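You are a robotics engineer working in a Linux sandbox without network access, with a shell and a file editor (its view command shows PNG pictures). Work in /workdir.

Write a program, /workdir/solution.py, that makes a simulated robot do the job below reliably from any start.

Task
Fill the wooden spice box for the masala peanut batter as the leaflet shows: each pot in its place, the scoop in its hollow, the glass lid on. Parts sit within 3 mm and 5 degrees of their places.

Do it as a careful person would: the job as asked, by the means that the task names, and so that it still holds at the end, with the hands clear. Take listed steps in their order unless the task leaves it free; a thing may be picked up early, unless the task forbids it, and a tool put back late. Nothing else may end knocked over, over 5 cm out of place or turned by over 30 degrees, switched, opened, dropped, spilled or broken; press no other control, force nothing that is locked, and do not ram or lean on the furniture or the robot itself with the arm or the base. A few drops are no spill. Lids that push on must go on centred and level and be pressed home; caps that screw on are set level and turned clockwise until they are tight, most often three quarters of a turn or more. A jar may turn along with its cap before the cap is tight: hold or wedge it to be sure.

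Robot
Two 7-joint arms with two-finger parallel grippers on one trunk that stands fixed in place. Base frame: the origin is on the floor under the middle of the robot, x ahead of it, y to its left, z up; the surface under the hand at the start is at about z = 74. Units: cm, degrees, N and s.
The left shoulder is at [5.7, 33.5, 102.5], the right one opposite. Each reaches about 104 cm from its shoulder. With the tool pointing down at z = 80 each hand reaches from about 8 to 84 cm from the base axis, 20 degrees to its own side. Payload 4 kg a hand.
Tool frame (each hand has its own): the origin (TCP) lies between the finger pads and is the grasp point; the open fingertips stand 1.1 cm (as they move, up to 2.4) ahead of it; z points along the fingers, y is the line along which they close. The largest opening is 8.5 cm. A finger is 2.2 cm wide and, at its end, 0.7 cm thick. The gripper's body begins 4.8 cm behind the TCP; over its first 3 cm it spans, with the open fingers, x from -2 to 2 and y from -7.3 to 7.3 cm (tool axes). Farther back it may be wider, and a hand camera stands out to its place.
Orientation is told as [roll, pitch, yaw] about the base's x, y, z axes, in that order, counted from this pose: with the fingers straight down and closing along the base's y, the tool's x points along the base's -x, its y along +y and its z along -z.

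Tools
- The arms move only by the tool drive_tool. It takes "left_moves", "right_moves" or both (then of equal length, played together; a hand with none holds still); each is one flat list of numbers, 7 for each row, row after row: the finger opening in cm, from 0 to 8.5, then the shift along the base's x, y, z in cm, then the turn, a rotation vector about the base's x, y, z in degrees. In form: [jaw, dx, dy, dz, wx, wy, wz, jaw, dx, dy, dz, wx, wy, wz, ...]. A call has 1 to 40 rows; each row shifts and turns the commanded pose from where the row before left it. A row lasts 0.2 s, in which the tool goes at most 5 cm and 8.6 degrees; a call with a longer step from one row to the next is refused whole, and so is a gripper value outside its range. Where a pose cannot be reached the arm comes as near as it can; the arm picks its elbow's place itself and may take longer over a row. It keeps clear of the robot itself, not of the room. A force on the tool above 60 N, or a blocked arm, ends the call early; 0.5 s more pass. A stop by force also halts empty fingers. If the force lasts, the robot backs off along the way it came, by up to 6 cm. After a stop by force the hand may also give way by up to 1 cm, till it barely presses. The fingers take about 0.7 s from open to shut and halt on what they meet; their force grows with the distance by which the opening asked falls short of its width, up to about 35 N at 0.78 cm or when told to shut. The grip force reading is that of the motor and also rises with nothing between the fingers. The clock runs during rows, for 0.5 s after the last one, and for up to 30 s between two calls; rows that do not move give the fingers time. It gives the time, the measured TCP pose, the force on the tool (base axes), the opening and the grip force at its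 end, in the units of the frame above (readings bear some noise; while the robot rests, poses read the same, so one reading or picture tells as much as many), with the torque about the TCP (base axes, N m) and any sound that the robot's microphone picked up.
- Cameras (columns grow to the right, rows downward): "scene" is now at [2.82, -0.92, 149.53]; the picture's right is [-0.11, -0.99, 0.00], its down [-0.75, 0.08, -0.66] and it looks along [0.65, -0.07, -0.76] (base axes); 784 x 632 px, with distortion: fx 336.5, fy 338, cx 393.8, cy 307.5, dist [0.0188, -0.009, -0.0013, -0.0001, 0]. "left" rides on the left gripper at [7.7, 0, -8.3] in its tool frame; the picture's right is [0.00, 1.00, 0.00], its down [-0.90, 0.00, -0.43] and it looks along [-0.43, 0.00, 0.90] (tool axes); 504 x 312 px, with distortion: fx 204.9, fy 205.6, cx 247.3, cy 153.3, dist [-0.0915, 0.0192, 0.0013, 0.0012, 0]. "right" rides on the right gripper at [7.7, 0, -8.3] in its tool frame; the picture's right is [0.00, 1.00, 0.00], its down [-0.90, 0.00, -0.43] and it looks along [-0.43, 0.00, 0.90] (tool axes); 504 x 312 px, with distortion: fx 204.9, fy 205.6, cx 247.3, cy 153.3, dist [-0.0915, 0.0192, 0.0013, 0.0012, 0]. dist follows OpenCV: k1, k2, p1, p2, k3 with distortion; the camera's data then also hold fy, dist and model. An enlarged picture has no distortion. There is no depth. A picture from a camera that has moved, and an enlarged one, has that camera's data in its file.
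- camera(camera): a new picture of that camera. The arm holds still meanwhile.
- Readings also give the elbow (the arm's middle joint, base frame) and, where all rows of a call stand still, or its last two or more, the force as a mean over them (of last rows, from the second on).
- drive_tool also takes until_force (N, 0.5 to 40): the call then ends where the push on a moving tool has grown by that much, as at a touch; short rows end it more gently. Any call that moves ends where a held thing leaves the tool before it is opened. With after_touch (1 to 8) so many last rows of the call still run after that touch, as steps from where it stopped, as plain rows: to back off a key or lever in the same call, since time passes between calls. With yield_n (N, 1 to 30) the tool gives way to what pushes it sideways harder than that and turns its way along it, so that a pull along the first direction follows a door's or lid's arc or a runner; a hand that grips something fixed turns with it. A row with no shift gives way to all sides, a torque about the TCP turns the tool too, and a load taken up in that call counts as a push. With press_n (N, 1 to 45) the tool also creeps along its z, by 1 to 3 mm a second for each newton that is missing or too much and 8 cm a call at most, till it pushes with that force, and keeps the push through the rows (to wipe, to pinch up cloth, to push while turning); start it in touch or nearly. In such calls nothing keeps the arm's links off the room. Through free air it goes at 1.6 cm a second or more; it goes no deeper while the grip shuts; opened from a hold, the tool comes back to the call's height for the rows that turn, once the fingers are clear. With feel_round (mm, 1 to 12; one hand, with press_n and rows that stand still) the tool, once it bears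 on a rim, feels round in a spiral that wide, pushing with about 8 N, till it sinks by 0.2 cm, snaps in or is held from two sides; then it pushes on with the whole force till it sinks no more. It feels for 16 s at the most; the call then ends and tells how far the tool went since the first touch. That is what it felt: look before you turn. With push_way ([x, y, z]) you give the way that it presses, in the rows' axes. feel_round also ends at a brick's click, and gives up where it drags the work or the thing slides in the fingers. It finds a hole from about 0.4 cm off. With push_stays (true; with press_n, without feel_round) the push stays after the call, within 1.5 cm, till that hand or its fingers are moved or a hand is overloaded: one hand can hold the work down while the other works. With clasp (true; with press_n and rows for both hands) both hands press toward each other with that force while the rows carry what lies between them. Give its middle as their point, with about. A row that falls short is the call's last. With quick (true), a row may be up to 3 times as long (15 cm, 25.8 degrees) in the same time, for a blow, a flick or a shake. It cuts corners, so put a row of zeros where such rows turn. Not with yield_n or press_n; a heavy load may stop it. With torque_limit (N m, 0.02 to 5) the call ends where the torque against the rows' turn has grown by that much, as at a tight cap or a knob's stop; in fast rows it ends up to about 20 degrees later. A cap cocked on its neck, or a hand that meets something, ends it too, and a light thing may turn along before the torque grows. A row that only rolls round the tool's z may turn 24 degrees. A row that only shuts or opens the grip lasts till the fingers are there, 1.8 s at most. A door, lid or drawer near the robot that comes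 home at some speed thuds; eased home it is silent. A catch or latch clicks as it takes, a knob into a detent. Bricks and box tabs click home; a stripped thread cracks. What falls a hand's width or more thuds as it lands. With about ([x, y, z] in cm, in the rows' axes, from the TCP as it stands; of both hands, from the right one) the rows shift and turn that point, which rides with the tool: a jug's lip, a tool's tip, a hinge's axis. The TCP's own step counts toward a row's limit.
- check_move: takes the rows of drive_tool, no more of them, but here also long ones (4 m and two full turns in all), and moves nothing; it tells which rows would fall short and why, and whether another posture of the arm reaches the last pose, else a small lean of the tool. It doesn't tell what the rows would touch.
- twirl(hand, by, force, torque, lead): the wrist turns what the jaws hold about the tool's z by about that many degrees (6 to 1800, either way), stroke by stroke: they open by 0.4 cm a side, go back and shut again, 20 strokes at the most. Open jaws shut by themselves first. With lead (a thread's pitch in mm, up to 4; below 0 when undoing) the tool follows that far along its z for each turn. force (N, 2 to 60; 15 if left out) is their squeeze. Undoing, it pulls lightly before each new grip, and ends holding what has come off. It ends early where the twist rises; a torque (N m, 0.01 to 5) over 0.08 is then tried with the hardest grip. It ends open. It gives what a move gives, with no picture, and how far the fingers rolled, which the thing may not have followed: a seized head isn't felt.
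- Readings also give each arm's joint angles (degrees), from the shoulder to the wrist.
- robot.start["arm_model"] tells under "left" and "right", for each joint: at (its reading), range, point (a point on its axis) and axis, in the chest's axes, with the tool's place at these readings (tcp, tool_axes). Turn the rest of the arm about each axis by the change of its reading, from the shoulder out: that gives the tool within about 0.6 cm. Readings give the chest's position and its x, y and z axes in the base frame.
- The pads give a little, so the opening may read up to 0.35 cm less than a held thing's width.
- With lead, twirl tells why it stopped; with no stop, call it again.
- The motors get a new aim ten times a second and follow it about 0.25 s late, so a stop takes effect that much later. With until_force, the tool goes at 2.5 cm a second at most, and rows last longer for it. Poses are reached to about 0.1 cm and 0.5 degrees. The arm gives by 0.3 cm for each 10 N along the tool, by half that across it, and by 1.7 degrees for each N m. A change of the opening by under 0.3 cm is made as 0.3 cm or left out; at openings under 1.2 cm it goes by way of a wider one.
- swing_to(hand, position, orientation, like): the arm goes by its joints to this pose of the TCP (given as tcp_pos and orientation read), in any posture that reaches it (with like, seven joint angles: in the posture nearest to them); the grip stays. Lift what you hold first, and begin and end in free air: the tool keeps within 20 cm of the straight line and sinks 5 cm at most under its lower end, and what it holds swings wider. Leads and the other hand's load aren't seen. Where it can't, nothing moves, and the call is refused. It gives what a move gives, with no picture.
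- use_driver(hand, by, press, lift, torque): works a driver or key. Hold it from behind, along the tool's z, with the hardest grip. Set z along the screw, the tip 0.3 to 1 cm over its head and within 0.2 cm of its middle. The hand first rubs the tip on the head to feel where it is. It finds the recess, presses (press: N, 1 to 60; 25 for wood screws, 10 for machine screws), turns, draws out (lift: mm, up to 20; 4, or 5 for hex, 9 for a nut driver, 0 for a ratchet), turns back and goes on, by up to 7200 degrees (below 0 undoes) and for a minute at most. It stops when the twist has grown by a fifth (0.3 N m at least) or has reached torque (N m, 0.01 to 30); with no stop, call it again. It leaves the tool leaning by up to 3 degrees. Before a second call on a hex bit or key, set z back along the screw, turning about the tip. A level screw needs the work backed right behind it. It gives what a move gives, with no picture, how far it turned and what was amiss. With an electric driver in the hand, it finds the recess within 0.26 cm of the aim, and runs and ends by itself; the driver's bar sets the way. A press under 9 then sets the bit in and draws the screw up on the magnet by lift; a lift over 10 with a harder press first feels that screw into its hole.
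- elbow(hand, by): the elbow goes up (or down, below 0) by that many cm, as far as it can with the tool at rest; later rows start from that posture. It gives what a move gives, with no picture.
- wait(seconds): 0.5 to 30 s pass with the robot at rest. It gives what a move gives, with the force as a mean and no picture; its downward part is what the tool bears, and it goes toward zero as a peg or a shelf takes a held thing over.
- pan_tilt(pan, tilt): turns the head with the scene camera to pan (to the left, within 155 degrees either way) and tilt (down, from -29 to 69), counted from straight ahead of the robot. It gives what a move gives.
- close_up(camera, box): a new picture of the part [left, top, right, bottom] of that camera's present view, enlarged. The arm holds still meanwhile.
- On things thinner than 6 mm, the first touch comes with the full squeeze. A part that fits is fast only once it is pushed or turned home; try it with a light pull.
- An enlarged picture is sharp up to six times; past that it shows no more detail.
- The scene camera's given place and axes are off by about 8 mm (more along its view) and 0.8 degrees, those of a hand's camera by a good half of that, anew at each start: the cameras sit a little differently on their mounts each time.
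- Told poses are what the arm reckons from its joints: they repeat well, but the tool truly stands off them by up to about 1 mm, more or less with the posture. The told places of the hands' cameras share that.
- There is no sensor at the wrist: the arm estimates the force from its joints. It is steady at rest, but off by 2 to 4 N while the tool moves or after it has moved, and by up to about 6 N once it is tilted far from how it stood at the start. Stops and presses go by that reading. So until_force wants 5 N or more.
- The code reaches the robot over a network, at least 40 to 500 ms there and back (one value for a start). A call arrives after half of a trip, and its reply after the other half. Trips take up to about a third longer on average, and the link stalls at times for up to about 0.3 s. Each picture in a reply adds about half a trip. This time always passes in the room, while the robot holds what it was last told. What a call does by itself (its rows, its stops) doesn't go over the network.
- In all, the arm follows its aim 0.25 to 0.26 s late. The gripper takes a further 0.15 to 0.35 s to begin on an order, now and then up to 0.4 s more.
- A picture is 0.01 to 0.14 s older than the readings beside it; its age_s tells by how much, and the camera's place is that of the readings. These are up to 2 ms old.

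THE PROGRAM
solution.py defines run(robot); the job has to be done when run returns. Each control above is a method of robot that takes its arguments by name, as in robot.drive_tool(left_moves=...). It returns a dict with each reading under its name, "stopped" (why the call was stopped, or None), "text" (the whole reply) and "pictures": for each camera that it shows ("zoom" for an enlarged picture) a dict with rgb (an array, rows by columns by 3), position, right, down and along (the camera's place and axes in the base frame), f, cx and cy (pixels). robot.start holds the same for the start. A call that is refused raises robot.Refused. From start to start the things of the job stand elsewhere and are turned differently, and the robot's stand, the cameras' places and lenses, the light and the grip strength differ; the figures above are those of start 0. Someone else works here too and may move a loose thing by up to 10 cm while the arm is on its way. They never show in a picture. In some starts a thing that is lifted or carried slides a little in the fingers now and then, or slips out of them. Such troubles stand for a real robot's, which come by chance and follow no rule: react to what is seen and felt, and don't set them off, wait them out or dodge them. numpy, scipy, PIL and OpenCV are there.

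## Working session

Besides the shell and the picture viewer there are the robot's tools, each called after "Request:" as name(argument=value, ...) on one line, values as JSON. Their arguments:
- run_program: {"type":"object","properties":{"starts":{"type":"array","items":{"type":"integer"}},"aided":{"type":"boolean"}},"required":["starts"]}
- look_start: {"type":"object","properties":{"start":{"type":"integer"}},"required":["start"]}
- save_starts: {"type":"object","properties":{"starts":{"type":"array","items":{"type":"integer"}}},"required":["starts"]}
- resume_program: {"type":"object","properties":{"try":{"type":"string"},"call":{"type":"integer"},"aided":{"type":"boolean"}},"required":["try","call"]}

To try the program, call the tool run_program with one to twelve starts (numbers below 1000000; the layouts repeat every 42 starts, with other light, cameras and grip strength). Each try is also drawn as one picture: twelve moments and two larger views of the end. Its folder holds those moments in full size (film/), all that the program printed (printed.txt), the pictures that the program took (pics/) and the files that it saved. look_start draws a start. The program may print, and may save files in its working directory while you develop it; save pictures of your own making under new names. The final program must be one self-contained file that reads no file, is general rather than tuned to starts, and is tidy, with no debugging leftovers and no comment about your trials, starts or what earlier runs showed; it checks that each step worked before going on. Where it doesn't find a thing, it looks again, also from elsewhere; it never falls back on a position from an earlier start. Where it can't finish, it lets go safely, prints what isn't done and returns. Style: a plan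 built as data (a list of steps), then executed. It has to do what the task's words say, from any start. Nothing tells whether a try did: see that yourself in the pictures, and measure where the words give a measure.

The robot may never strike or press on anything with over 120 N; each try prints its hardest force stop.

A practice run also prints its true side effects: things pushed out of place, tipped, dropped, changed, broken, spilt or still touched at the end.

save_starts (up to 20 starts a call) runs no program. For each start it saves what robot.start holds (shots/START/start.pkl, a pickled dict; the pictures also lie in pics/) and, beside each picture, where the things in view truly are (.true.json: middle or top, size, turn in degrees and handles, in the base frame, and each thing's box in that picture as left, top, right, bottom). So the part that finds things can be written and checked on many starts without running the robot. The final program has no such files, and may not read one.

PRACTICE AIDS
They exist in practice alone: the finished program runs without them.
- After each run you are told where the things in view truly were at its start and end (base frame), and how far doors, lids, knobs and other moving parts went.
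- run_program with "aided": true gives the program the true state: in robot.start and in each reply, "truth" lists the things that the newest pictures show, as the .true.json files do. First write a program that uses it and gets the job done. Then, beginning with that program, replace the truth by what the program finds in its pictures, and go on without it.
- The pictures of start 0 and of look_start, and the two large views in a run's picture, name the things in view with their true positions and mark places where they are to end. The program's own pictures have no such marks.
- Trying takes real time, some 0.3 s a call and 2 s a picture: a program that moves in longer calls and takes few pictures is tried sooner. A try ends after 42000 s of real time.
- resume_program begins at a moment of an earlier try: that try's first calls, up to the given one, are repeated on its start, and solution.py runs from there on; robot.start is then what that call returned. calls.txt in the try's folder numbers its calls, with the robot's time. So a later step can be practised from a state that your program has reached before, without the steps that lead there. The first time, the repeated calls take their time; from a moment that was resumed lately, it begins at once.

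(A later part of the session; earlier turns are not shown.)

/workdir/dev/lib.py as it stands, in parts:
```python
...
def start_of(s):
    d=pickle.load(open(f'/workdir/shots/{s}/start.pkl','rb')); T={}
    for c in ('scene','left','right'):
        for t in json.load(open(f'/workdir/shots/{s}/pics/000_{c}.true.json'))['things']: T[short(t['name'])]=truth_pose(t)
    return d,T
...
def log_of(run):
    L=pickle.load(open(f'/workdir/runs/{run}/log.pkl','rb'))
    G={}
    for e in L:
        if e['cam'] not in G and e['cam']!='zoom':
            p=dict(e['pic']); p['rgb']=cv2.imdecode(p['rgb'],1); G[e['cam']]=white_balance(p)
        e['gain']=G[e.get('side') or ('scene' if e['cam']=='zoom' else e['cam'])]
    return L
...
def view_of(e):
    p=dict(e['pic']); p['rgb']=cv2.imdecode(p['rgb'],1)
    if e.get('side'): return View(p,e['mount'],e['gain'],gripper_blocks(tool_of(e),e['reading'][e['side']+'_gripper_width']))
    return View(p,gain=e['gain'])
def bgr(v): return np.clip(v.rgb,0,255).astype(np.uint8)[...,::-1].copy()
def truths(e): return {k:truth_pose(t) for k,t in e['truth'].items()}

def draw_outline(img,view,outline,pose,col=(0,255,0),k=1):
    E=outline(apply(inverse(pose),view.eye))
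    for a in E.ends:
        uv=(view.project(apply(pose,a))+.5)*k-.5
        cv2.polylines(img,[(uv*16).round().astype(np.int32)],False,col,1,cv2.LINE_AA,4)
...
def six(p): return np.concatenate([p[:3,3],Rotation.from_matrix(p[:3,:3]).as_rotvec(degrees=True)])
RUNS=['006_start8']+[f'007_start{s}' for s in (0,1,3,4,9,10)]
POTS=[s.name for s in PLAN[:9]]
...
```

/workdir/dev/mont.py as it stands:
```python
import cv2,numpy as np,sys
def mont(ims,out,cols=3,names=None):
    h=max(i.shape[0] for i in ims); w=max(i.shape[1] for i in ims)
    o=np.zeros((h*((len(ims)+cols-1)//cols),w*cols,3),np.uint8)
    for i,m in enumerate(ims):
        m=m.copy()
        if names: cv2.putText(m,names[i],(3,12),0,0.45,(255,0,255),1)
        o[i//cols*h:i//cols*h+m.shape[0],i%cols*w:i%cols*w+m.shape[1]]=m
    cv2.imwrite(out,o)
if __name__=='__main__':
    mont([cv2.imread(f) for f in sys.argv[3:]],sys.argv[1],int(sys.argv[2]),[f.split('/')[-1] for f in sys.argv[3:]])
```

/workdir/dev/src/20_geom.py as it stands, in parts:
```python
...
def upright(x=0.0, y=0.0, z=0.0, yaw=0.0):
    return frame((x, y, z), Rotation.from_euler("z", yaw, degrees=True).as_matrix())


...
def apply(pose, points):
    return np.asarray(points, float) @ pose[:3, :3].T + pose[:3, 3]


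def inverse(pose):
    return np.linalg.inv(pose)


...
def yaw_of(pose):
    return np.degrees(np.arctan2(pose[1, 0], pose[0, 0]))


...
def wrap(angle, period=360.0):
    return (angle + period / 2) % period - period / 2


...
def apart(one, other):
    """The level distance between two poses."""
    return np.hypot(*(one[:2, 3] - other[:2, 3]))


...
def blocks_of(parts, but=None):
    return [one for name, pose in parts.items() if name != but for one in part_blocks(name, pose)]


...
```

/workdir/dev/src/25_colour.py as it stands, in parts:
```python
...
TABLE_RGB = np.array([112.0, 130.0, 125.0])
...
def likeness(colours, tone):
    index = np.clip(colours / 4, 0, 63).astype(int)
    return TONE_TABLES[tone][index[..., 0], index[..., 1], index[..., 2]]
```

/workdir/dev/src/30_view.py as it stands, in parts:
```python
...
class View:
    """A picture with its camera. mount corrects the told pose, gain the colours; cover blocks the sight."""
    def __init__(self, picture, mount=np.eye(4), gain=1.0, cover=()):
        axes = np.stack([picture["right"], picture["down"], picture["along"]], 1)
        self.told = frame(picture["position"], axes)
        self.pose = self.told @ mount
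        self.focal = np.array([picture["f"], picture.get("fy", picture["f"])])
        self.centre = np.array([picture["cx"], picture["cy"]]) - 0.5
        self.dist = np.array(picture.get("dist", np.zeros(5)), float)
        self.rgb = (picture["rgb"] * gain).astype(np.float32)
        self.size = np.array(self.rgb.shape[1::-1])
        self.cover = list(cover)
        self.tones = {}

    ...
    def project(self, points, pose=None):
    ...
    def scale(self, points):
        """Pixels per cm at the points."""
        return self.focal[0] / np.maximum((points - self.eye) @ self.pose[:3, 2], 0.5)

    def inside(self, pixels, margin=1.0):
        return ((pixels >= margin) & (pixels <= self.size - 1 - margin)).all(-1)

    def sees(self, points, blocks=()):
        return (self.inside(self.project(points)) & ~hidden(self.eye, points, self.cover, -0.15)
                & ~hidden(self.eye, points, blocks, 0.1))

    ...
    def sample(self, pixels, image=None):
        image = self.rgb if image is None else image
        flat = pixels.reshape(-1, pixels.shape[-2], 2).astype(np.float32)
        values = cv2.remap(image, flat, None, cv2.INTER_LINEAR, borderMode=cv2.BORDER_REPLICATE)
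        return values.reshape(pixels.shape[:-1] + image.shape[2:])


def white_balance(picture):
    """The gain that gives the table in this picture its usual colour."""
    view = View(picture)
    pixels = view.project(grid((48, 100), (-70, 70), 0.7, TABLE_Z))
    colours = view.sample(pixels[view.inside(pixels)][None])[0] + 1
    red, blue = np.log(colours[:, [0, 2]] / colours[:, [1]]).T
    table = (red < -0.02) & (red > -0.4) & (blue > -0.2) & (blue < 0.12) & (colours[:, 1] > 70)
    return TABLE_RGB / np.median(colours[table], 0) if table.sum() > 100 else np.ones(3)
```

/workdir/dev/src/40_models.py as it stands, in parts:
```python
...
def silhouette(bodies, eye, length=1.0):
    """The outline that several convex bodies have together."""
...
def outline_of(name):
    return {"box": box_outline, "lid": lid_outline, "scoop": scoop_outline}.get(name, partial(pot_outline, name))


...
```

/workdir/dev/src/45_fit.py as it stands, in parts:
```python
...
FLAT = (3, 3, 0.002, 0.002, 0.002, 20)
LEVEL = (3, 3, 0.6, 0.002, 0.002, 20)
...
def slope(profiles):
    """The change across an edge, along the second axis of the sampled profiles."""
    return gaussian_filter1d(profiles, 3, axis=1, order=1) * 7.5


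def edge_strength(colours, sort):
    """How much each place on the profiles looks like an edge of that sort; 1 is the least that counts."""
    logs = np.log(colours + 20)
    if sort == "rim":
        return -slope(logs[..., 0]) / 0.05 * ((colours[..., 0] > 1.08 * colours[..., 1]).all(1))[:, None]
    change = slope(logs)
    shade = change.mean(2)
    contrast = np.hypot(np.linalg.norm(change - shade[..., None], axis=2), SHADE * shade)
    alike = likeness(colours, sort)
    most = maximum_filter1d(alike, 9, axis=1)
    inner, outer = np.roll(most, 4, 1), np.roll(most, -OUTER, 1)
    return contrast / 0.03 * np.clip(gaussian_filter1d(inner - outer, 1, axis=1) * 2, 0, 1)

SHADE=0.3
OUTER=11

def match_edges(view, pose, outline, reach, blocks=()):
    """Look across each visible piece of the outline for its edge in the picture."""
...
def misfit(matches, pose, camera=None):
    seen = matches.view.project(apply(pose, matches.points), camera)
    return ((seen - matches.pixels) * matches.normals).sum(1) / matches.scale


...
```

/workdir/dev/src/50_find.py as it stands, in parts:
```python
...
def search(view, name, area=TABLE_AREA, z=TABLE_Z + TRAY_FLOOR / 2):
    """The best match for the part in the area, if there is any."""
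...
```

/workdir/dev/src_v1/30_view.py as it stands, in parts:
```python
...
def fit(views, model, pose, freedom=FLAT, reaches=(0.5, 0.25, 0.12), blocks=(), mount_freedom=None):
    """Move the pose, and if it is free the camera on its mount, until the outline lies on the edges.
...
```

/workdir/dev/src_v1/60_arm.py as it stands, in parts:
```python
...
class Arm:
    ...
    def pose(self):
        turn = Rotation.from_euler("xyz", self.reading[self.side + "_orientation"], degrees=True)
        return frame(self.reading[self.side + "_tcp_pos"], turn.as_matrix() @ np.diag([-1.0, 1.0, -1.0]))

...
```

```bash
cd /workdir/dev; python - <<'E'
p='src/25_colour.py'; s=open(p).read()
s=s.replace('''    index = np.clip(colours / 4, 0, 63).astype(int)
''','''    index = (colours * 64 / np.maximum(colours.max(-1, keepdims=True) + 1, 256)).astype(int)
''')
s+='''def exposure(rgb):
    """How much brighter than usual the table is in a balanced picture."""
    colours = cv2.resize(rgb, None, fx=0.125, fy=0.125, interpolation=cv2.INTER_AREA) / TABLE_RGB
    table = (np.ptp(colours, axis=2) < 0.07 * colours.mean(2)) & (colours.mean(2) > 0.45)
    return np.median(colours[table]) if table.mean() > 0.05 else 1.0


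'''
open(p,'w').write(s)
p='src/30_view.py'; s=open(p).read()
s=s.replace('''astype(np.float32)
        self.size''','''astype(np.float32)
        self.rgb /= exposure(self.rgb)
        self.size''')
s=s.replace('''    view = View(picture)
''','''    view = View(picture)
''').replace('''colours = view.sample(pixels[view.inside(pixels)][None])[0] + 1''','''colours = view.sample(pixels[view.inside(pixels)][None], picture["rgb"])[0] + 1.0''')
open(p,'w').write(s)
E
cat > s2.py <<'E'
from lib import *
import time
NAMES=['box','lid','scoop']+POTS
res=[]
for s in range(int(sys.argv[1]),int(sys.argv[2])):
    d,T=start_of(s); p=d['pictures']['scene']; v=View(p,gain=white_balance(p)); im=bgr(v); line=[]
    for n in NAMES:
        b=search(v,n)
        if n not in T: line.append(f'{n}:notruth'); continue
        if not b: line.append(f'{n}:NONE'); continue
        per={'box':360,'scoop':360,'lid':180}.get(n,90); dy=wrap(yaw_of(b.pose)-yaw_of(T[n]),per)
        ok=apart(b.pose,T[n])<4 and abs(dy)<20
        res.append((s,n,ok,b.score))
        if not ok or b.score<.45: line.append(f'{n}:{"ok" if ok else "BAD"} {b.score:.2f} d{apart(b.pose,T[n]):.0f} y{dy:.0f}')
        draw_outline(im,v,outline_of(n),b.pose,(255,0,255) if ok else (0,0,255))
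    print(s,white_balance(p),line,flush=True); cv2.imwrite(f'/workdir/pics/s{s}.png',im)
E
python s2.py 0 15 > /tmp/a.txt & python s2.py 15 30 > /tmp/b.txt; wait; cat /tmp/a.txt /tmp/b.txt
```

```text
0 [1.01 0.98 0.97] ['lid:ok 0.34 d0 y1', 'white:BAD 0.31 d26 y-0', 'black:BAD 0.38 d33 y-1']
1 [1.38 1.33 1.3 ] ['lid:ok 0.26 d0 y-2', 'black:BAD 0.46 d52 y-18']
2 [1.26 1.26 1.24] ['lid:BAD 0.14 d18 y2', 'white:BAD 0.53 d49 y-24', 'black:BAD 0.37 d15 y-12']
3 [1.05 1.07 1.08] ['lid:ok 0.17 d2 y-1', 'scoop:ok 0.41 d1 y-4', 'white:BAD 0.20 d73 y-14', 'blue:ok 0.29 d1 y-18', 'black:BAD 0.37 d9 y-4', 'purple:ok 0.42 d1 y3', 'orange:ok 0.38 d1 y18']
4 [1.29 1.31 1.33] ['lid:BAD 0.10 d33 y-37', 'white:BAD 0.51 d22 y3', 'yellow:BAD 0.52 d2 y20', 'black:BAD 0.49 d34 y6', 'orange:ok 0.44 d2 y2']
5 [1.24 1.2  1.16] ['lid:ok 0.25 d1 y-2', 'scoop:ok 0.44 d1 y-2', 'white:BAD 0.19 d82 y20', 'yellow:BAD 0.44 d2 y23', 'black:BAD 0.38 d14 y31']
6 [0.88 0.85 0.82] ['lid:BAD 0.11 d24 y-7', 'scoop:BAD 0.38 d39 y-100', 'white:BAD 0.60 d73 y4', 'black:BAD 0.41 d40 y-42']
7 [1.23 1.19 1.16] ['lid:ok 0.34 d0 y-2', 'white:BAD 0.55 d41 y-34', 'blue:ok 0.25 d2 y9', 'black:BAD 0.42 d13 y2']
8 [0.95 0.9  0.87] ['lid:BAD 0.09 d36 y-88', 'white:BAD 0.45 d6 y44', 'black:BAD 0.42 d8 y16', 'purple:BAD 0.29 d5 y-16', 'orange:BAD 0.31 d1 y24']
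9 [1.26 1.27 1.26] ['lid:ok 0.31 d1 y-2', 'white:BAD 0.18 d62 y-10', 'blue:ok 0.27 d3 y-10', 'black:BAD 0.40 d24 y-37']
10 [1.08 1.1  1.18] ['lid:BAD 0.12 d24 y-9', 'white:BAD 0.16 d67 y32', 'blue:ok 0.43 d2 y8', 'black:BAD 0.42 d33 y14', 'purple:ok 0.31 d4 y-6']
11 [1.19 1.17 1.12] ['lid:BAD 0.19 d20 y0', 'white:BAD 0.58 d59 y-20', 'black:BAD 0.48 d29 y28']
12 [0.97 0.96 0.95] ['lid:BAD 0.12 d21 y-88', 'red:BAD 0.37 d1 y-34', 'white:BAD 0.53 d79 y25', 'black:BAD 0.40 d31 y0']
13 [1.09 1.07 1.08] ['lid:BAD 0.10 d23 y6', 'scoop:ok 0.42 d1 y-2', 'red:NONE', 'white:BAD 0.19 d70 y-20', 'black:BAD 0.40 d36 y-16']
14 [0.98 1.02 1.02] ['lid:ok 0.29 d1 y-2', 'blue:ok 0.37 d2 y4', 'yellow:BAD 0.55 d1 y-22', 'black:BAD 0.40 d87 y-28']
15 [1.24 1.23 1.2 ] ['box:BAD 0.41 d3 y90', 'lid:ok 0.21 d4 y1', 'white:BAD 0.50 d28 y-38', 'green:BAD 0.73 d5 y3', 'blue:ok 0.28 d4 y0', 'black:BAD 0.36 d9 y8']
16 [1.08 1.14 1.19] ['lid:BAD 0.12 d25 y6', 'scoop:ok 0.41 d1 y2', 'white:BAD 0.32 d63 y-26', 'blue:ok 0.44 d2 y6', 'black:BAD 0.44 d27 y-22', 'orange:ok 0.44 d1 y-2']
17 [0.89 0.92 0.94] ['lid:BAD 0.13 d24 y18', 'black:BAD 0.42 d27 y-44']
18 [1.11 1.02 0.98] ['box:BAD 0.44 d4 y-90', 'lid:ok 0.23 d4 y-2', 'scoop:BAD 0.22 d16 y37', 'red:ok 0.38 d3 y-14', 'white:BAD 0.00 d79 y35', 'black:BAD 0.31 d87 y44']
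19 [1.27 1.27 1.3 ] ['box:ok 0.45 d1 y0', 'lid:ok 0.25 d1 y0', 'scoop:ok 0.37 d2 y4', 'red:ok 0.42 d2 y3', 'white:BAD 0.45 d53 y44', 'black:BAD 0.37 d27 y-12', 'orange:ok 0.43 d2 y12']
20 [1.37 1.29 1.29] ['lid:ok 0.21 d1 y-1', 'scoop:ok 0.44 d1 y-3', 'white:BAD 0.21 d70 y21', 'blue:ok 0.42 d3 y7', 'black:BAD 0.45 d51 y-13']
21 [1.14 1.18 1.23] ['box:BAD 0.41 d3 y-89', 'lid:BAD 0.09 d22 y20', 'scoop:ok 0.35 d1 y-4', 'white:BAD 0.00 d49 y7', 'blue:ok 0.26 d2 y-6', 'yellow:BAD 0.52 d1 y-20', 'black:BAD 0.38 d13 y18', 'purple:BAD 0.40 d1 y-22']
22 [0.98 1.   0.98] ['lid:ok 0.30 d2 y1', 'black:BAD 0.38 d61 y36']
23 [0.96 0.97 1.04] ['lid:ok 0.21 d1 y-0', 'scoop:BAD 0.30 d20 y76', 'white:BAD 0.58 d72 y16', 'yellow:BAD 0.56 d1 y-22', 'black:BAD 0.43 d75 y-18']
24 [1.06 1.1  1.17] ['lid:BAD 0.08 d25 y-88', 'scoop:BAD 0.35 d1 y177', 'red:ok 0.43 d1 y-13', 'white:BAD 0.46 d46 y-37', 'blue:NONE', 'black:BAD 0.40 d87 y-8']
25 [1.08 1.08 1.13] ['lid:ok 0.30 d2 y-0', 'red:ok 0.40 d1 y-2', 'white:BAD 0.17 d70 y0', 'black:BAD 0.40 d27 y34']
26 [0.82 0.84 0.85] ['lid:ok 0.24 d2 y1', 'red:ok 0.37 d2 y-8', 'black:BAD 0.38 d46 y-11']
27 [0.97 1.   1.05] ['lid:BAD 0.11 d24 y3', 'white:BAD 0.46 d49 y-38', 'black:BAD 0.42 d62 y-23', 'purple:BAD 0.31 d9 y28']
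28 [1.08 1.1  1.13] ['box:BAD 0.54 d3 y-90', 'lid:BAD 0.11 d22 y5', 'red:ok 0.43 d1 y9', 'white:BAD 0.43 d41 y40', 'black:BAD 0.47 d11 y-15']
29 [1.09 1.1  1.14] ['box:BAD 0.49 d2 y-90', 'lid:ok 0.29 d0 y-1', 'white:BAD 0.55 d34 y32', 'black:BAD 0.48 d8 y44', 'orange:ok 0.39 d2 y-3']
```

```bash
cd /workdir/dev; cat > f4.py <<'E'
from lib import *
import collections,time
R=collections.defaultdict(list)
for run in RUNS:
  L=log_of(run)
  for i,e in enumerate(L):
    n=e.get('name')
    if n and e['tag'] in('hover','open','placed') and e['cam']!='zoom':
        v=view_of(e); T=truths(e); p=T[n]
        if e['truth'][n]['tilt']>2: continue
        bl=blocks_of({k:T[k] for k in T if 'tray' not in k and not(n=='scoop' and k=='box') and not (n=='lid')},but=n)
        f=fit([v],outline_of(n),p,LEVEL,(.4,.25,.12),bl)
        g=fit([v],outline_of(n),p@upright(1.5,.8),LEVEL,(.4,.25,.12),bl)
        t=time.time(); s=search(v,n,((p[0,3]-14,p[0,3]+14),(p[1,3]-14,p[1,3]+14)),p[2,3]); t=time.time()-t
        per={'box':360,'scoop':360,'lid':180}.get(n,90)
        ok=s is not None and apart(s.pose,p)<.6 and abs(wrap(yaw_of(s.pose)-yaw_of(p),per))<6
        if not ok: print('search bad',run,i,n,e['tag'],s and (round(s.score,2),round(apart(s.pose,p),2),round(wrap(yaw_of(s.pose)-yaw_of(p),per))))
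        R[e['tag'],n].append([*six(inverse(p)@f.pose)[[0,1,2,5]],f.support,f.count,g.support if apart(g.pose,p)>.4 else 0,s.score if s else 0,t])
for k in sorted(R):
    a=np.array(R[k]); print(f'{k[0]:7s}{k[1]:7s}',len(a),'max|xy| %.2f z %.2f..%.2f yaw %.1f'%(np.abs(a[:,:2]).max(),a[:,2].min(),a[:,2].max(),np.abs(a[:,3]).max()),'sup',np.sort(a[:,4])[[0,1,-1]],'n',a[:,5].min(),'wrong',a[:,6].max().round(2),'score',np.sort(a[:,7])[[0,1,-1]],'t',a[:,8].mean().round(1))
E
python f4.py
```

```text
hover  black   6 max|xy| 0.17 z -0.20..0.13 yaw 1.3 sup [0.93 1.   1.  ] n 14.0 wrong 0.4 score [0.89 0.92 0.99] t 0.1
hover  blue    6 max|xy| 0.22 z -0.12..0.10 yaw 0.7 sup [1. 1. 1.] n 15.0 wrong 0.07 score [0.99 0.99 1.  ] t 0.1
hover  green   6 max|xy| 0.19 z -0.09..0.36 yaw 1.0 sup [1. 1. 1.] n 15.0 wrong 0.0 score [0.99 0.99 1.  ] t 0.1
hover  lid     6 max|xy| 0.20 z -0.16..0.00 yaw 0.8 sup [0.61 0.67 0.76] n 44.0 wrong 0.18 score [0.46 0.48 0.57] t 0.3
hover  orange  6 max|xy| 0.18 z -0.10..0.22 yaw 1.0 sup [1. 1. 1.] n 15.0 wrong 0.0 score [0.94 0.97 0.99] t 0.1
hover  pink    7 max|xy| 0.20 z 0.16..0.57 yaw 0.8 sup [0.94 1.   1.  ] n 15.0 wrong 0.04 score [0.95 1.   1.  ] t 0.1
hover  purple  6 max|xy| 0.23 z -0.08..0.27 yaw 1.3 sup [1. 1. 1.] n 15.0 wrong 0.0 score [0.99 0.99 1.  ] t 0.1
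hover  red     7 max|xy| 0.17 z -0.15..0.31 yaw 1.3 sup [1. 1. 1.] n 15.0 wrong 0.0 score [0.88 0.94 0.98] t 0.1
hover  scoop   7 max|xy| 0.51 z -0.89..0.15 yaw 1.2 sup [0.82 0.82 0.91] n 27.0 wrong 0.32 score [0.76 0.81 0.9 ] t 1.0
hover  white   7 max|xy| 0.21 z 0.26..0.49 yaw 0.7 sup [1. 1. 1.] n 15.0 wrong 0.0 score [0.98 1.   1.  ] t 0.1
hover  yellow  6 max|xy| 0.40 z 0.06..0.41 yaw 0.9 sup [0.93 1.   1.  ] n 14.0 wrong 0.07 score [0.94 0.94 0.98] t 0.1
open   black   6 max|xy| 0.16 z -0.04..0.03 yaw 1.1 sup [0.7 0.8 1. ] n 12.0 wrong 0.33 score [0.89 0.92 0.99] t 0.1
open   blue    6 max|xy| 0.26 z -0.09..0.04 yaw 1.0 sup [1. 1. 1.] n 15.0 wrong 0.04 score [1. 1. 1.] t 0.1
open   green   6 max|xy| 0.16 z 0.00..0.13 yaw 1.2 sup [0.93 1.   1.  ] n 14.0 wrong 0.06 score [0.99 0.99 1.  ] t 0.1
open   lid     6 max|xy| 0.18 z -0.11..-0.00 yaw 0.8 sup [0.55 0.61 0.72] n 30.0 wrong 0.11 score [0.37 0.39 0.48] t 0.3
open   orange  6 max|xy| 0.20 z -0.10..0.06 yaw 0.8 sup [1. 1. 1.] n 15.0 wrong 0.0 score [0.98 0.99 1.  ] t 0.1
open   pink    7 max|xy| 0.28 z -0.19..0.21 yaw 0.7 sup [0.67 0.7  1.  ] n 12.0 wrong 0.08 score [0.65 0.73 1.  ] t 0.1
open   purple  6 max|xy| 0.11 z -0.04..0.05 yaw 1.4 sup [0.82 1.   1.  ] n 14.0 wrong 0.2 score [0.93 1.   1.  ] t 0.1
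open   red     7 max|xy| 0.12 z -0.05..0.11 yaw 0.8 sup [1. 1. 1.] n 15.0 wrong 0.06 score [0.88 0.93 0.99] t 0.1
open   scoop   7 max|xy| 0.87 z -0.87..0.31 yaw 0.8 sup [0.72 0.75 0.82] n 23.0 wrong 0.17 score [0.71 0.78 0.87] t 1.0
open   white   7 max|xy| 0.21 z 0.07..0.29 yaw 0.9 sup [0.95 0.95 1.  ] n 15.0 wrong 0.06 score [0.95 0.96 1.  ] t 0.1
open   yellow  6 max|xy| 0.18 z -0.16..0.01 yaw 0.8 sup [0.68 0.83 1.  ] n 15.0 wrong 0.25 score [0.85 0.9  1.  ] t 0.1
placed black   6 max|xy| 0.18 z -0.14..0.13 yaw 1.0 sup [0.85 0.85 1.  ] n 15.0 wrong 0.33 score [0.81 0.89 0.97] t 0.1
placed blue    5 max|xy| 0.17 z 0.36..0.45 yaw 0.7 sup [1. 1. 1.] n 15.0 wrong 0.0 score [0.99 0.99 1.  ] t 0.1
placed green   5 max|xy| 0.21 z 0.07..0.26 yaw 0.8 sup [1. 1. 1.] n 15.0 wrong 0.0 score [0.99 1.   1.  ] t 0.1
placed lid     6 max|xy| 0.14 z -0.11..0.42 yaw 0.9 sup [0.42 0.43 0.56] n 30.0 wrong 0.17 score [0.32 0.37 0.45] t 0.6
placed orange  5 max|xy| 0.36 z 0.44..0.95 yaw 1.2 sup [1. 1. 1.] n 15.0 wrong 0.0 score [0.97 0.97 0.99] t 0.1
placed pink    6 max|xy| 0.23 z 0.20..0.64 yaw 0.8 sup [1. 1. 1.] n 15.0 wrong 0.33 score [0.96 0.99 1.  ] t 0.1
placed purple  5 max|xy| 0.22 z 0.29..0.53 yaw 1.3 sup [1. 1. 1.] n 15.0 wrong 0.0 score [0.99 0.99 1.  ] t 0.1
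placed red     6 max|xy| 0.17 z -0.68..0.57 yaw 1.3 sup [0.9  0.93 1.  ] n 14.0 wrong 0.0 score [0.87 0.94 0.97] t 0.1
placed scoop   6 max|xy| 0.19 z 0.06..0.72 yaw 1.1 sup [0.75 0.77 0.88] n 24.0 wrong 0.35 score [0.65 0.7  0.84] t 1.1
placed white   6 max|xy| 0.24 z 0.41..0.70 yaw 0.6 sup [1. 1. 1.] n 15.0 wrong 0.25 score [0.97 0.99 1.  ] t 0.1
placed yellow  6 max|xy| 0.37 z 0.66..1.03 yaw 1.4 sup [1. 1. 1.] n 15.0 wrong 0.0 score [0.89 0.95 0.98] t 0.1
```

```bash
cd /workdir/dev; python - <<'E'
p='src/45_fit.py'; s=open(p).read()
s=s.replace('''    logs = np.log(colours + 20)
    if sort == "rim":
        return -slope(logs[..., 0]) / 0.05 * ((colours[..., 0] > 1.08 * colours[..., 1]).all(1))[:, None]
    change = slope(logs)
''','''    light = (colours + 20) ** GAMMA
    change = slope(light) / (GAMMA * light.mean(1, keepdims=True))
    if sort == "rim":
        return -change[..., 0] / 0.05 * ((colours[..., 0] > 1.08 * colours[..., 1]).all(1))[:, None]
''').replace('SHADE=0.3','SHADE=0.3\nGAMMA=1.')
open(p,'w').write(s)
E
cat > f5.py <<'E'
from lib import *
import collections,lib
D=[]
for run in RUNS:
  for i,e in enumerate(log_of(run)):
    n=e.get('name')
    if n in POTS and e['tag'] in('hover','open','placed') and e['truth'][n]['tilt']<2: D.append((e,view_of(e),truths(e)))
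for G,S in((.05,.3),(1,.3),(2.2,.3),(1,.8),(2.2,.8),(1.6,.5)):
    lib.GAMMA=G; lib.SHADE=S; R=collections.defaultdict(list)
    for e,v,T in D:
        n=e['name']; p=T[n]
        f=fit([v],outline_of(n),p,LEVEL,(.4,.25,.12),blocks_of({k:T[k] for k in T if 'tray' not in k},but=n))
        R[e['tag']].append([f.pose[2,3]-p[2,3],f.support,apart(f.pose,p)])
    print(G,S,{k:(np.mean(a,0).round(2).tolist(),np.std(a,0)[0].round(2)) for k,a in R.items()})
E
python f5.py
cat > f6.py <<'E'
from lib import *
ims=[];names=[]
for run in RUNS:
  for i,e in enumerate(log_of(run)):
    if e.get('name')=='scoop' and e['tag']=='hover' and e['cam']=='zoom':
        v=view_of(e); p=truths(e)['scoop']; n='scoop'
        f=fit([v],outline_of(n),p,FLAT,(.4,.25,.12)); print(six(inverse(p)@f.pose),apply(inverse(p),v.eye))
        k=3; im=cv2.resize(bgr(v),None,fx=k,fy=k,interpolation=cv2.INTER_CUBIC)
        draw_outline(im,v,outline_of(n),f.pose,k=k); ims.append(im[:,610:900]); names.append(run)
mont(ims,'/workdir/pics/a.png',7,names)
E
python f6.py
```

```text
0.05 0.3 {'hover': ([0.13, 1.0, 0.13], np.float64(0.17)), 'open': ([0.03, 0.96, 0.12], np.float64(0.1)), 'placed': ([0.39, 0.99, 0.14], np.float64(0.29))}
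1 0.3 {'hover': ([0.12, 1.0, 0.11], np.float64(0.07)), 'open': ([0.07, 0.96, 0.12], np.float64(0.09)), 'placed': ([0.17, 0.97, 0.12], np.float64(0.1))}
2.2 0.3 {'hover': ([0.1, 1.0, 0.11], np.float64(0.14)), 'open': ([0.11, 0.96, 0.12], np.float64(0.09)), 'placed': ([-0.1, 0.98, 0.14], np.float64(0.16))}
1 0.8 {'hover': ([0.09, 1.0, 0.11], np.float64(0.09)), 'open': ([0.07, 0.95, 0.12], np.float64(0.09)), 'placed': ([0.09, 0.98, 0.12], np.float64(0.24))}
2.2 0.8 {'hover': ([0.07, 0.99, 0.12], np.float64(0.16)), 'open': ([0.1, 0.95, 0.12], np.float64(0.09)), 'placed': ([-0.08, 0.98, 0.13], np.float64(0.13))}
1.6 0.5 {'hover': ([0.1, 1.0, 0.11], np.float64(0.09)), 'open': ([0.09, 0.96, 0.12], np.float64(0.09)), 'placed': ([0.02, 0.98, 0.12], np.float64(0.12))}
[ 0.14 -0.02 -0.    0.   -0.    0.44] [-7.08 -0.14 18.55]
[-0.13 -0.05 -0.    0.    0.    0.52] [ 3.47 -0.11 19.41]
[-0.01  0.03  0.   -0.    0.    0.41] [ 5.64  0.21 19.4 ]
[-0.    0.02  0.   -0.    0.    0.38] [ 5.59  0.2  19.51]
[-0.02  0.25  0.    0.    0.    0.49] [-4.15  0.23 20.13]
[-0.16  0.02 -0.   -0.    0.   -0.11] [ 4.14  0.27 20.02]
[-0.08  0.06  0.    0.    0.   -0.91] [-3.56 -0.12 19.47]
```

View /workdir/pics/a.png

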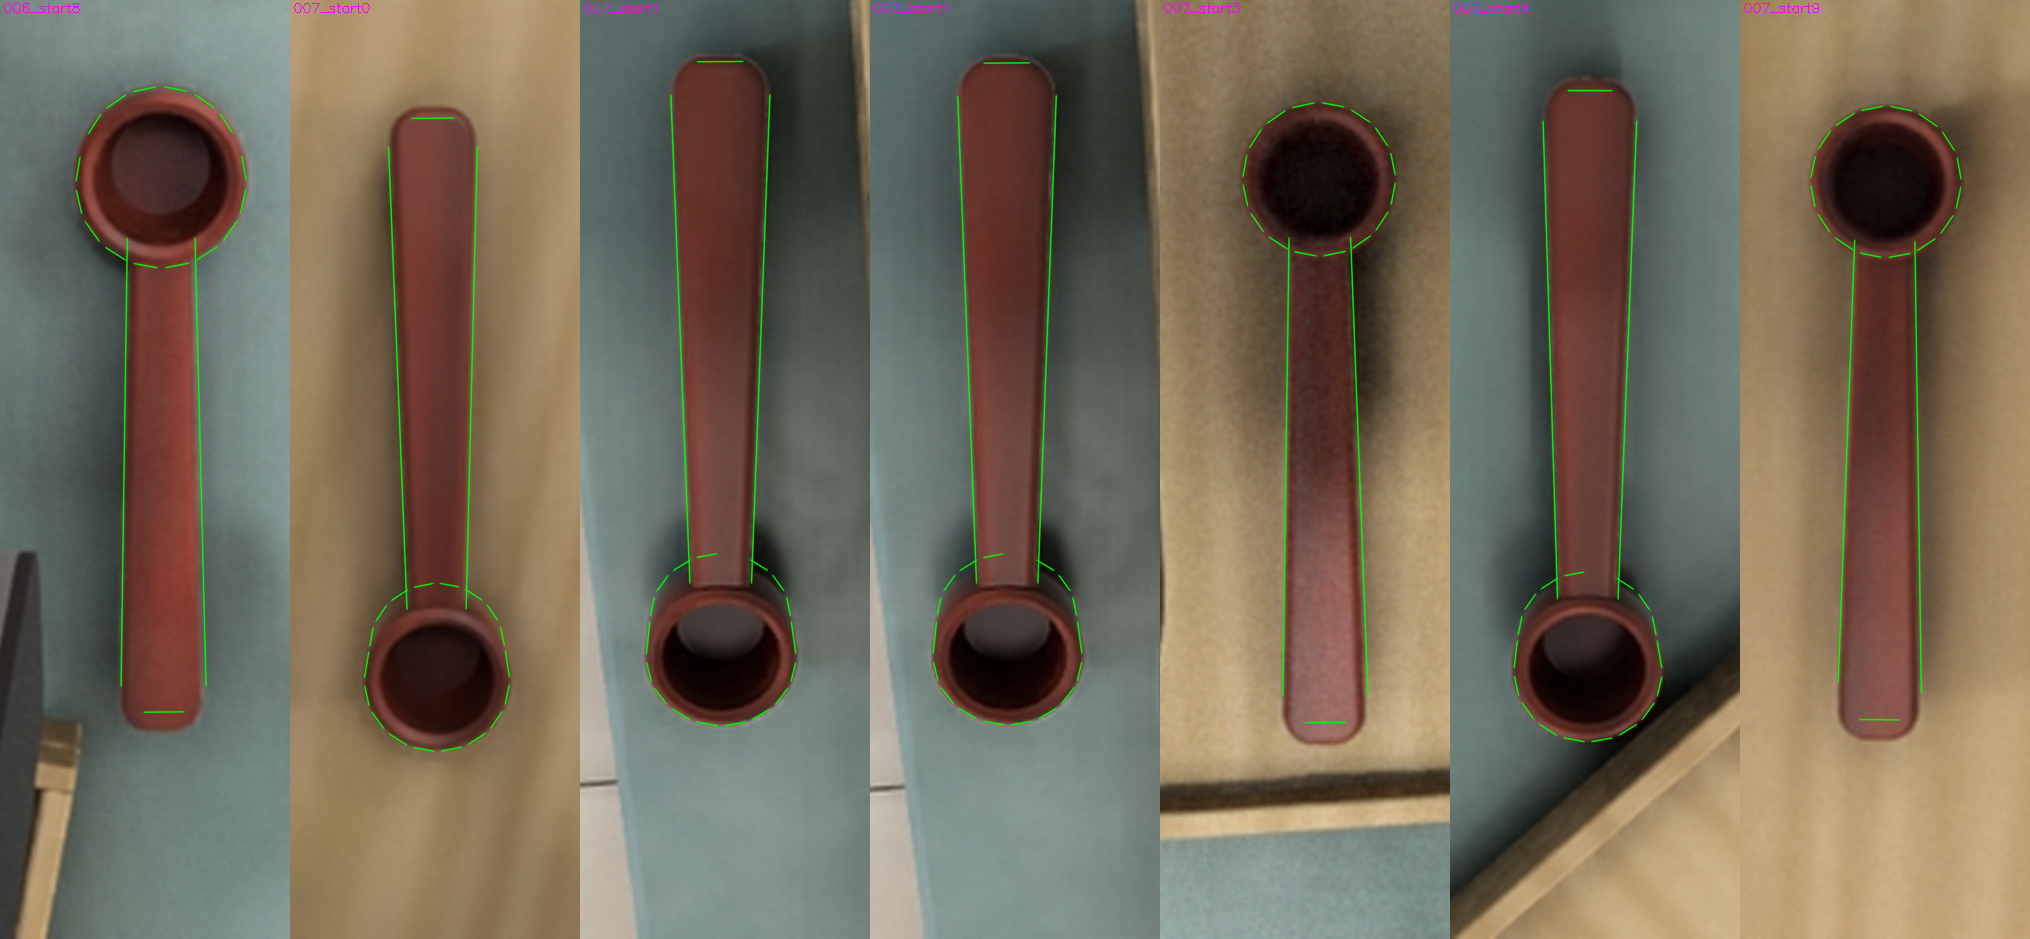

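```bash
cd /workdir/dev; sed -i 's/^GAMMA=1\./GAMMA=1.3/; s/^SHADE=0.3/SHADE=0.4/' src/45_fit.py; grep -h -A12 '"name": ".*scoop' ../shots/0/pics/000_scene.true.json | head -30; cat > f7.py <<'E'
from lib import *
import lib
D=[]
for run in RUNS:
  for i,e in enumerate(log_of(run)):
    if e['tag'] in('hover','open','lifted','cal') and 'scoop' in e['truth'] and not(e.get('name') in('scoop',) and e['tag']=='lifted') and e.get('name')!='lid':
        v=view_of(e); T=truths(e); p=T['scoop']
        pts=apply(p,[(-5,0,1),(0,0,1),(5,0,1)])
        bl=blocks_of({k:T[k] for k in T if 'tray' not in k},but='scoop')
        if v.sees(pts,bl).all() and v.scale(pts).min()>8: D.append((v,p,e.get('name')=='scoop'))
print(len(D),sum(d[2] for d in D))
names='bx br bh br2 ex ew nw zt0 zt1 zb0 zb1 r'.split()
q=np.array([-4,1.2,1.6,1.2,5.3,.72,.5,1.1,1.4,0,0,.3])
def bodies(q):
    bx,br,bh,br2,ex,ew,nw,zt0,zt1,zb0,zb1,r=q
    t=np.radians(np.arange(0,360,22.5))
    bowl=np.array([(bx+(R-.1)*np.cos(a),(R-.1)*np.sin(a),z) for a in t for z,R in((.1,br2),(bh-.1,br))])
    h=np.array([(x,s*(w-r),z) for x,w,zs in((-3.2,nw,(zb0+r,zt0-r)),(ex-r,ew,(zb1+r,zt1-r))) for s in(-1,1) for z in zs])
    return [Body(bowl,.1,'scoop'),Body(h,r,'scoop')]
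def cost(q,refit=False):
    B=bodies(q); o=lambda eye:silhouette(B,eye); tot=0
    for k,(v,p,_) in enumerate(D):
        f=fit([v],o,P[k],(.3,.3,.002,.002,.002,2),(.4,.2) if refit else (.2,))
        if refit: P[k]=f.pose
        m=match_edges(v,f.pose,o,.2); r=misfit(m,f.pose)
        tot+=(np.minimum((r/.1)**2,1).sum()+(m.tried-len(r)))/max(m.tried,1)
    return tot/len(D)
P=[d[1] for d in D]
best=cost(q,True)
for step in(.2,.1,.1,.05):
    for j in range(len(q)):
        for s in(1,-1):
            while True:
                t=q.copy(); t[j]+=s*step*(.5 if names[j] in('br','ew','nw','r') else 1); c=cost(t)
                if c<best-5e-4: best,q=c,t
                else: break
    best=cost(q,True); print(step,round(best,3),dict(zip(names,q.round(2).tolist())),flush=True)
print(np.mean([six(inverse(d[1])@p) for d,p in zip(D,P)],0))
ims=[]
B=bodies(q); o=lambda eye:silhouette(B,eye)
for (v,p,_),pp in zip(D,P):
    eye=apply(inverse(p),v.eye)
    if abs(eye[1])/eye[2]>.5:
        k=6; c=v.project(apply(pp,(0,0,.8))); im=cv2.resize(bgr(v),None,fx=k,fy=k,interpolation=cv2.INTER_CUBIC); draw_outline(im,v,o,pp,k=k)
        ims.append(cv2.getRectSubPix(im,(640,640),tuple((c*k).tolist())))
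mont(ims[:6],'/workdir/pics/a.png',3)
E
timeout 570 python f7.py
```

```text
{"time_s": 0.0, "things": [{"name": "wooden spice box", "centre": [72.3, -8.9, 75.6], "size": [21.0, 24.6, 3.2], "yaw": -90.0, "tilt": 0, "foot_top_z": [74.0, 77.2], "box": [357, 262, 437, 333]}, {"name": "red chilli pot", "centre": [73.0, 40.6, 76.5], "size": [4.8, 4.8, 5.0], "yaw": 91.0, "tilt": 0, "foot_top_z": [74.0, 79.0], "box": [208, 292, 235, 317]}, {"name": "white salt pot", "centre": [73.2, 13.0, 77.3], "size": [4.8, 4.8, 5.0], "yaw": 78.0, "tilt": 0, "foot_top_z": [74.8, 79.8], "box": [308, 282, 330, 306]}, {"name": "green mint pot", "centre": [54.6, -4.9, 76.5], "size": [4.8, 4.8, 5.0], "yaw": 18.0, "tilt": 0, "foot_top_z": [74.0, 79.0], "box": [375, 327, 399, 357]}, {"name": "blue cumin pot", "centre": [79.5, 23.5, 77.3], "size": [4.8, 4.8, 5.0], "yaw": 31.0, "tilt": 0, "foot_top_z": [74.8, 79.8], "box": [272, 269, 297, 295]}, {"name": "yellow turmeric pot", "centre": [65.7, -60.5, 76.5], "size": [4.8, 4.8, 5.0], "yaw": -165.0, "tilt": 0, "foot_top_z": [74.0, 79.0], "box": [556, 281, 586, 307]}, {"name": "black pepper pot", "centre": [67.5, 27.8, 77.3], "size": [4.8, 4.8, 5.0], "yaw": -49.0, "tilt": 0, "foot_top_z": [74.8, 79.8], "box": [250, 299, 279, 328]}, {"name": "pink rock salt pot", "centre": [53.0, -13.5, 76.5], "size": [4.8, 4.8, 5.0], "yaw": 96.0, "tilt": 0, "foot_top_z": [74.0, 79.0], "box": [410, 330, 433, 358]}, {"name": "purple carom pot", "centre": [65.0, 11.3, 77.3], "size": [4.8, 4.8, 5.0], "yaw": -46.0, "tilt": 0, "foot_top_z": [74.8, 79.8], "box": [312, 301, 338, 330]}, {"name": "orange chaat pot", "centre": [70.4, 19.7, 77.3], "size": [4.8, 4.8, 5.0], "yaw": -92.0, "tilt": 0, "foot_top_z": [74.8, 79.8], "box": [284, 291, 306, 316]}, {"name": "wooden scoop", "centre":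 [57.8, 21.5, 75.6], "size": [10.4, 2.4, 1.6], "yaw": -80.0, "tilt": 0, "foot_top_z": [74.8, 76.4], "box": [265, 336, 307, 352]}, {"name": "glass lid", "centre": [74.1, -36.0, 78.0], "size": [21.0, 24.6, 6.5], "yaw": 0.0, "tilt": 0, "foot_top_z": [74.8, 81.3], "box": [435, 249, 536, 313]}, {"name": "spice tray", "centre": [67.4, 19.7, 74.7], "size": [28.0, 32.0, 1.4], "yaw": -90.0, "tilt": 0, "foot_top_z": [74.0, 75.4], "box": [234, 273, 348, 373]}, {"name": "lid tray", "centre": [69.7, -36.0, 74.7], "size": [28.0, 32.0, 1.4], "yaw": -90.0, "tilt": 0, "foot_top_z": [74.0, 75.4], "box": [429, 261, 552, 344]}]}
43 21
0.2 0.218 {'bx': -4.0, 'br': 1.2, 'bh': 1.6, 'br2': 1.0, 'ex': 5.3, 'ew': 0.72, 'nw': 0.5, 'zt0': 1.5, 'zt1': 1.4, 'zb0': 0.0, 'zb1': 0.0, 'r': 0.3}
0.1 0.131 {'bx': -4.0, 'br': 1.25, 'bh': 1.5, 'br2': 0.8, 'ex': 5.3, 'ew': 0.67, 'nw': 0.5, 'zt0': 1.5, 'zt1': 1.6, 'zb0': -0.1, 'zb1': 0.0, 'r': 0.35}
0.1 0.119 {'bx': -4.0, 'br': 1.25, 'bh': 1.5, 'br2': 0.8, 'ex': 5.3, 'ew': 0.67, 'nw': 0.45, 'zt0': 1.6, 'zt1': 1.6, 'zb0': -0.2, 'zb1': 0.0, 'r': 0.35}
0.05 0.102 {'bx': -4.0, 'br': 1.25, 'bh': 1.55, 'br2': 0.85, 'ex': 5.3, 'ew': 0.67, 'nw': 0.45, 'zt0': 1.55, 'zt1': 1.6, 'zb0': -0.2, 'zb1': -0.05, 'r': 0.35}
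[-0.1   0.04  0.    0.    0.    0.03]
```

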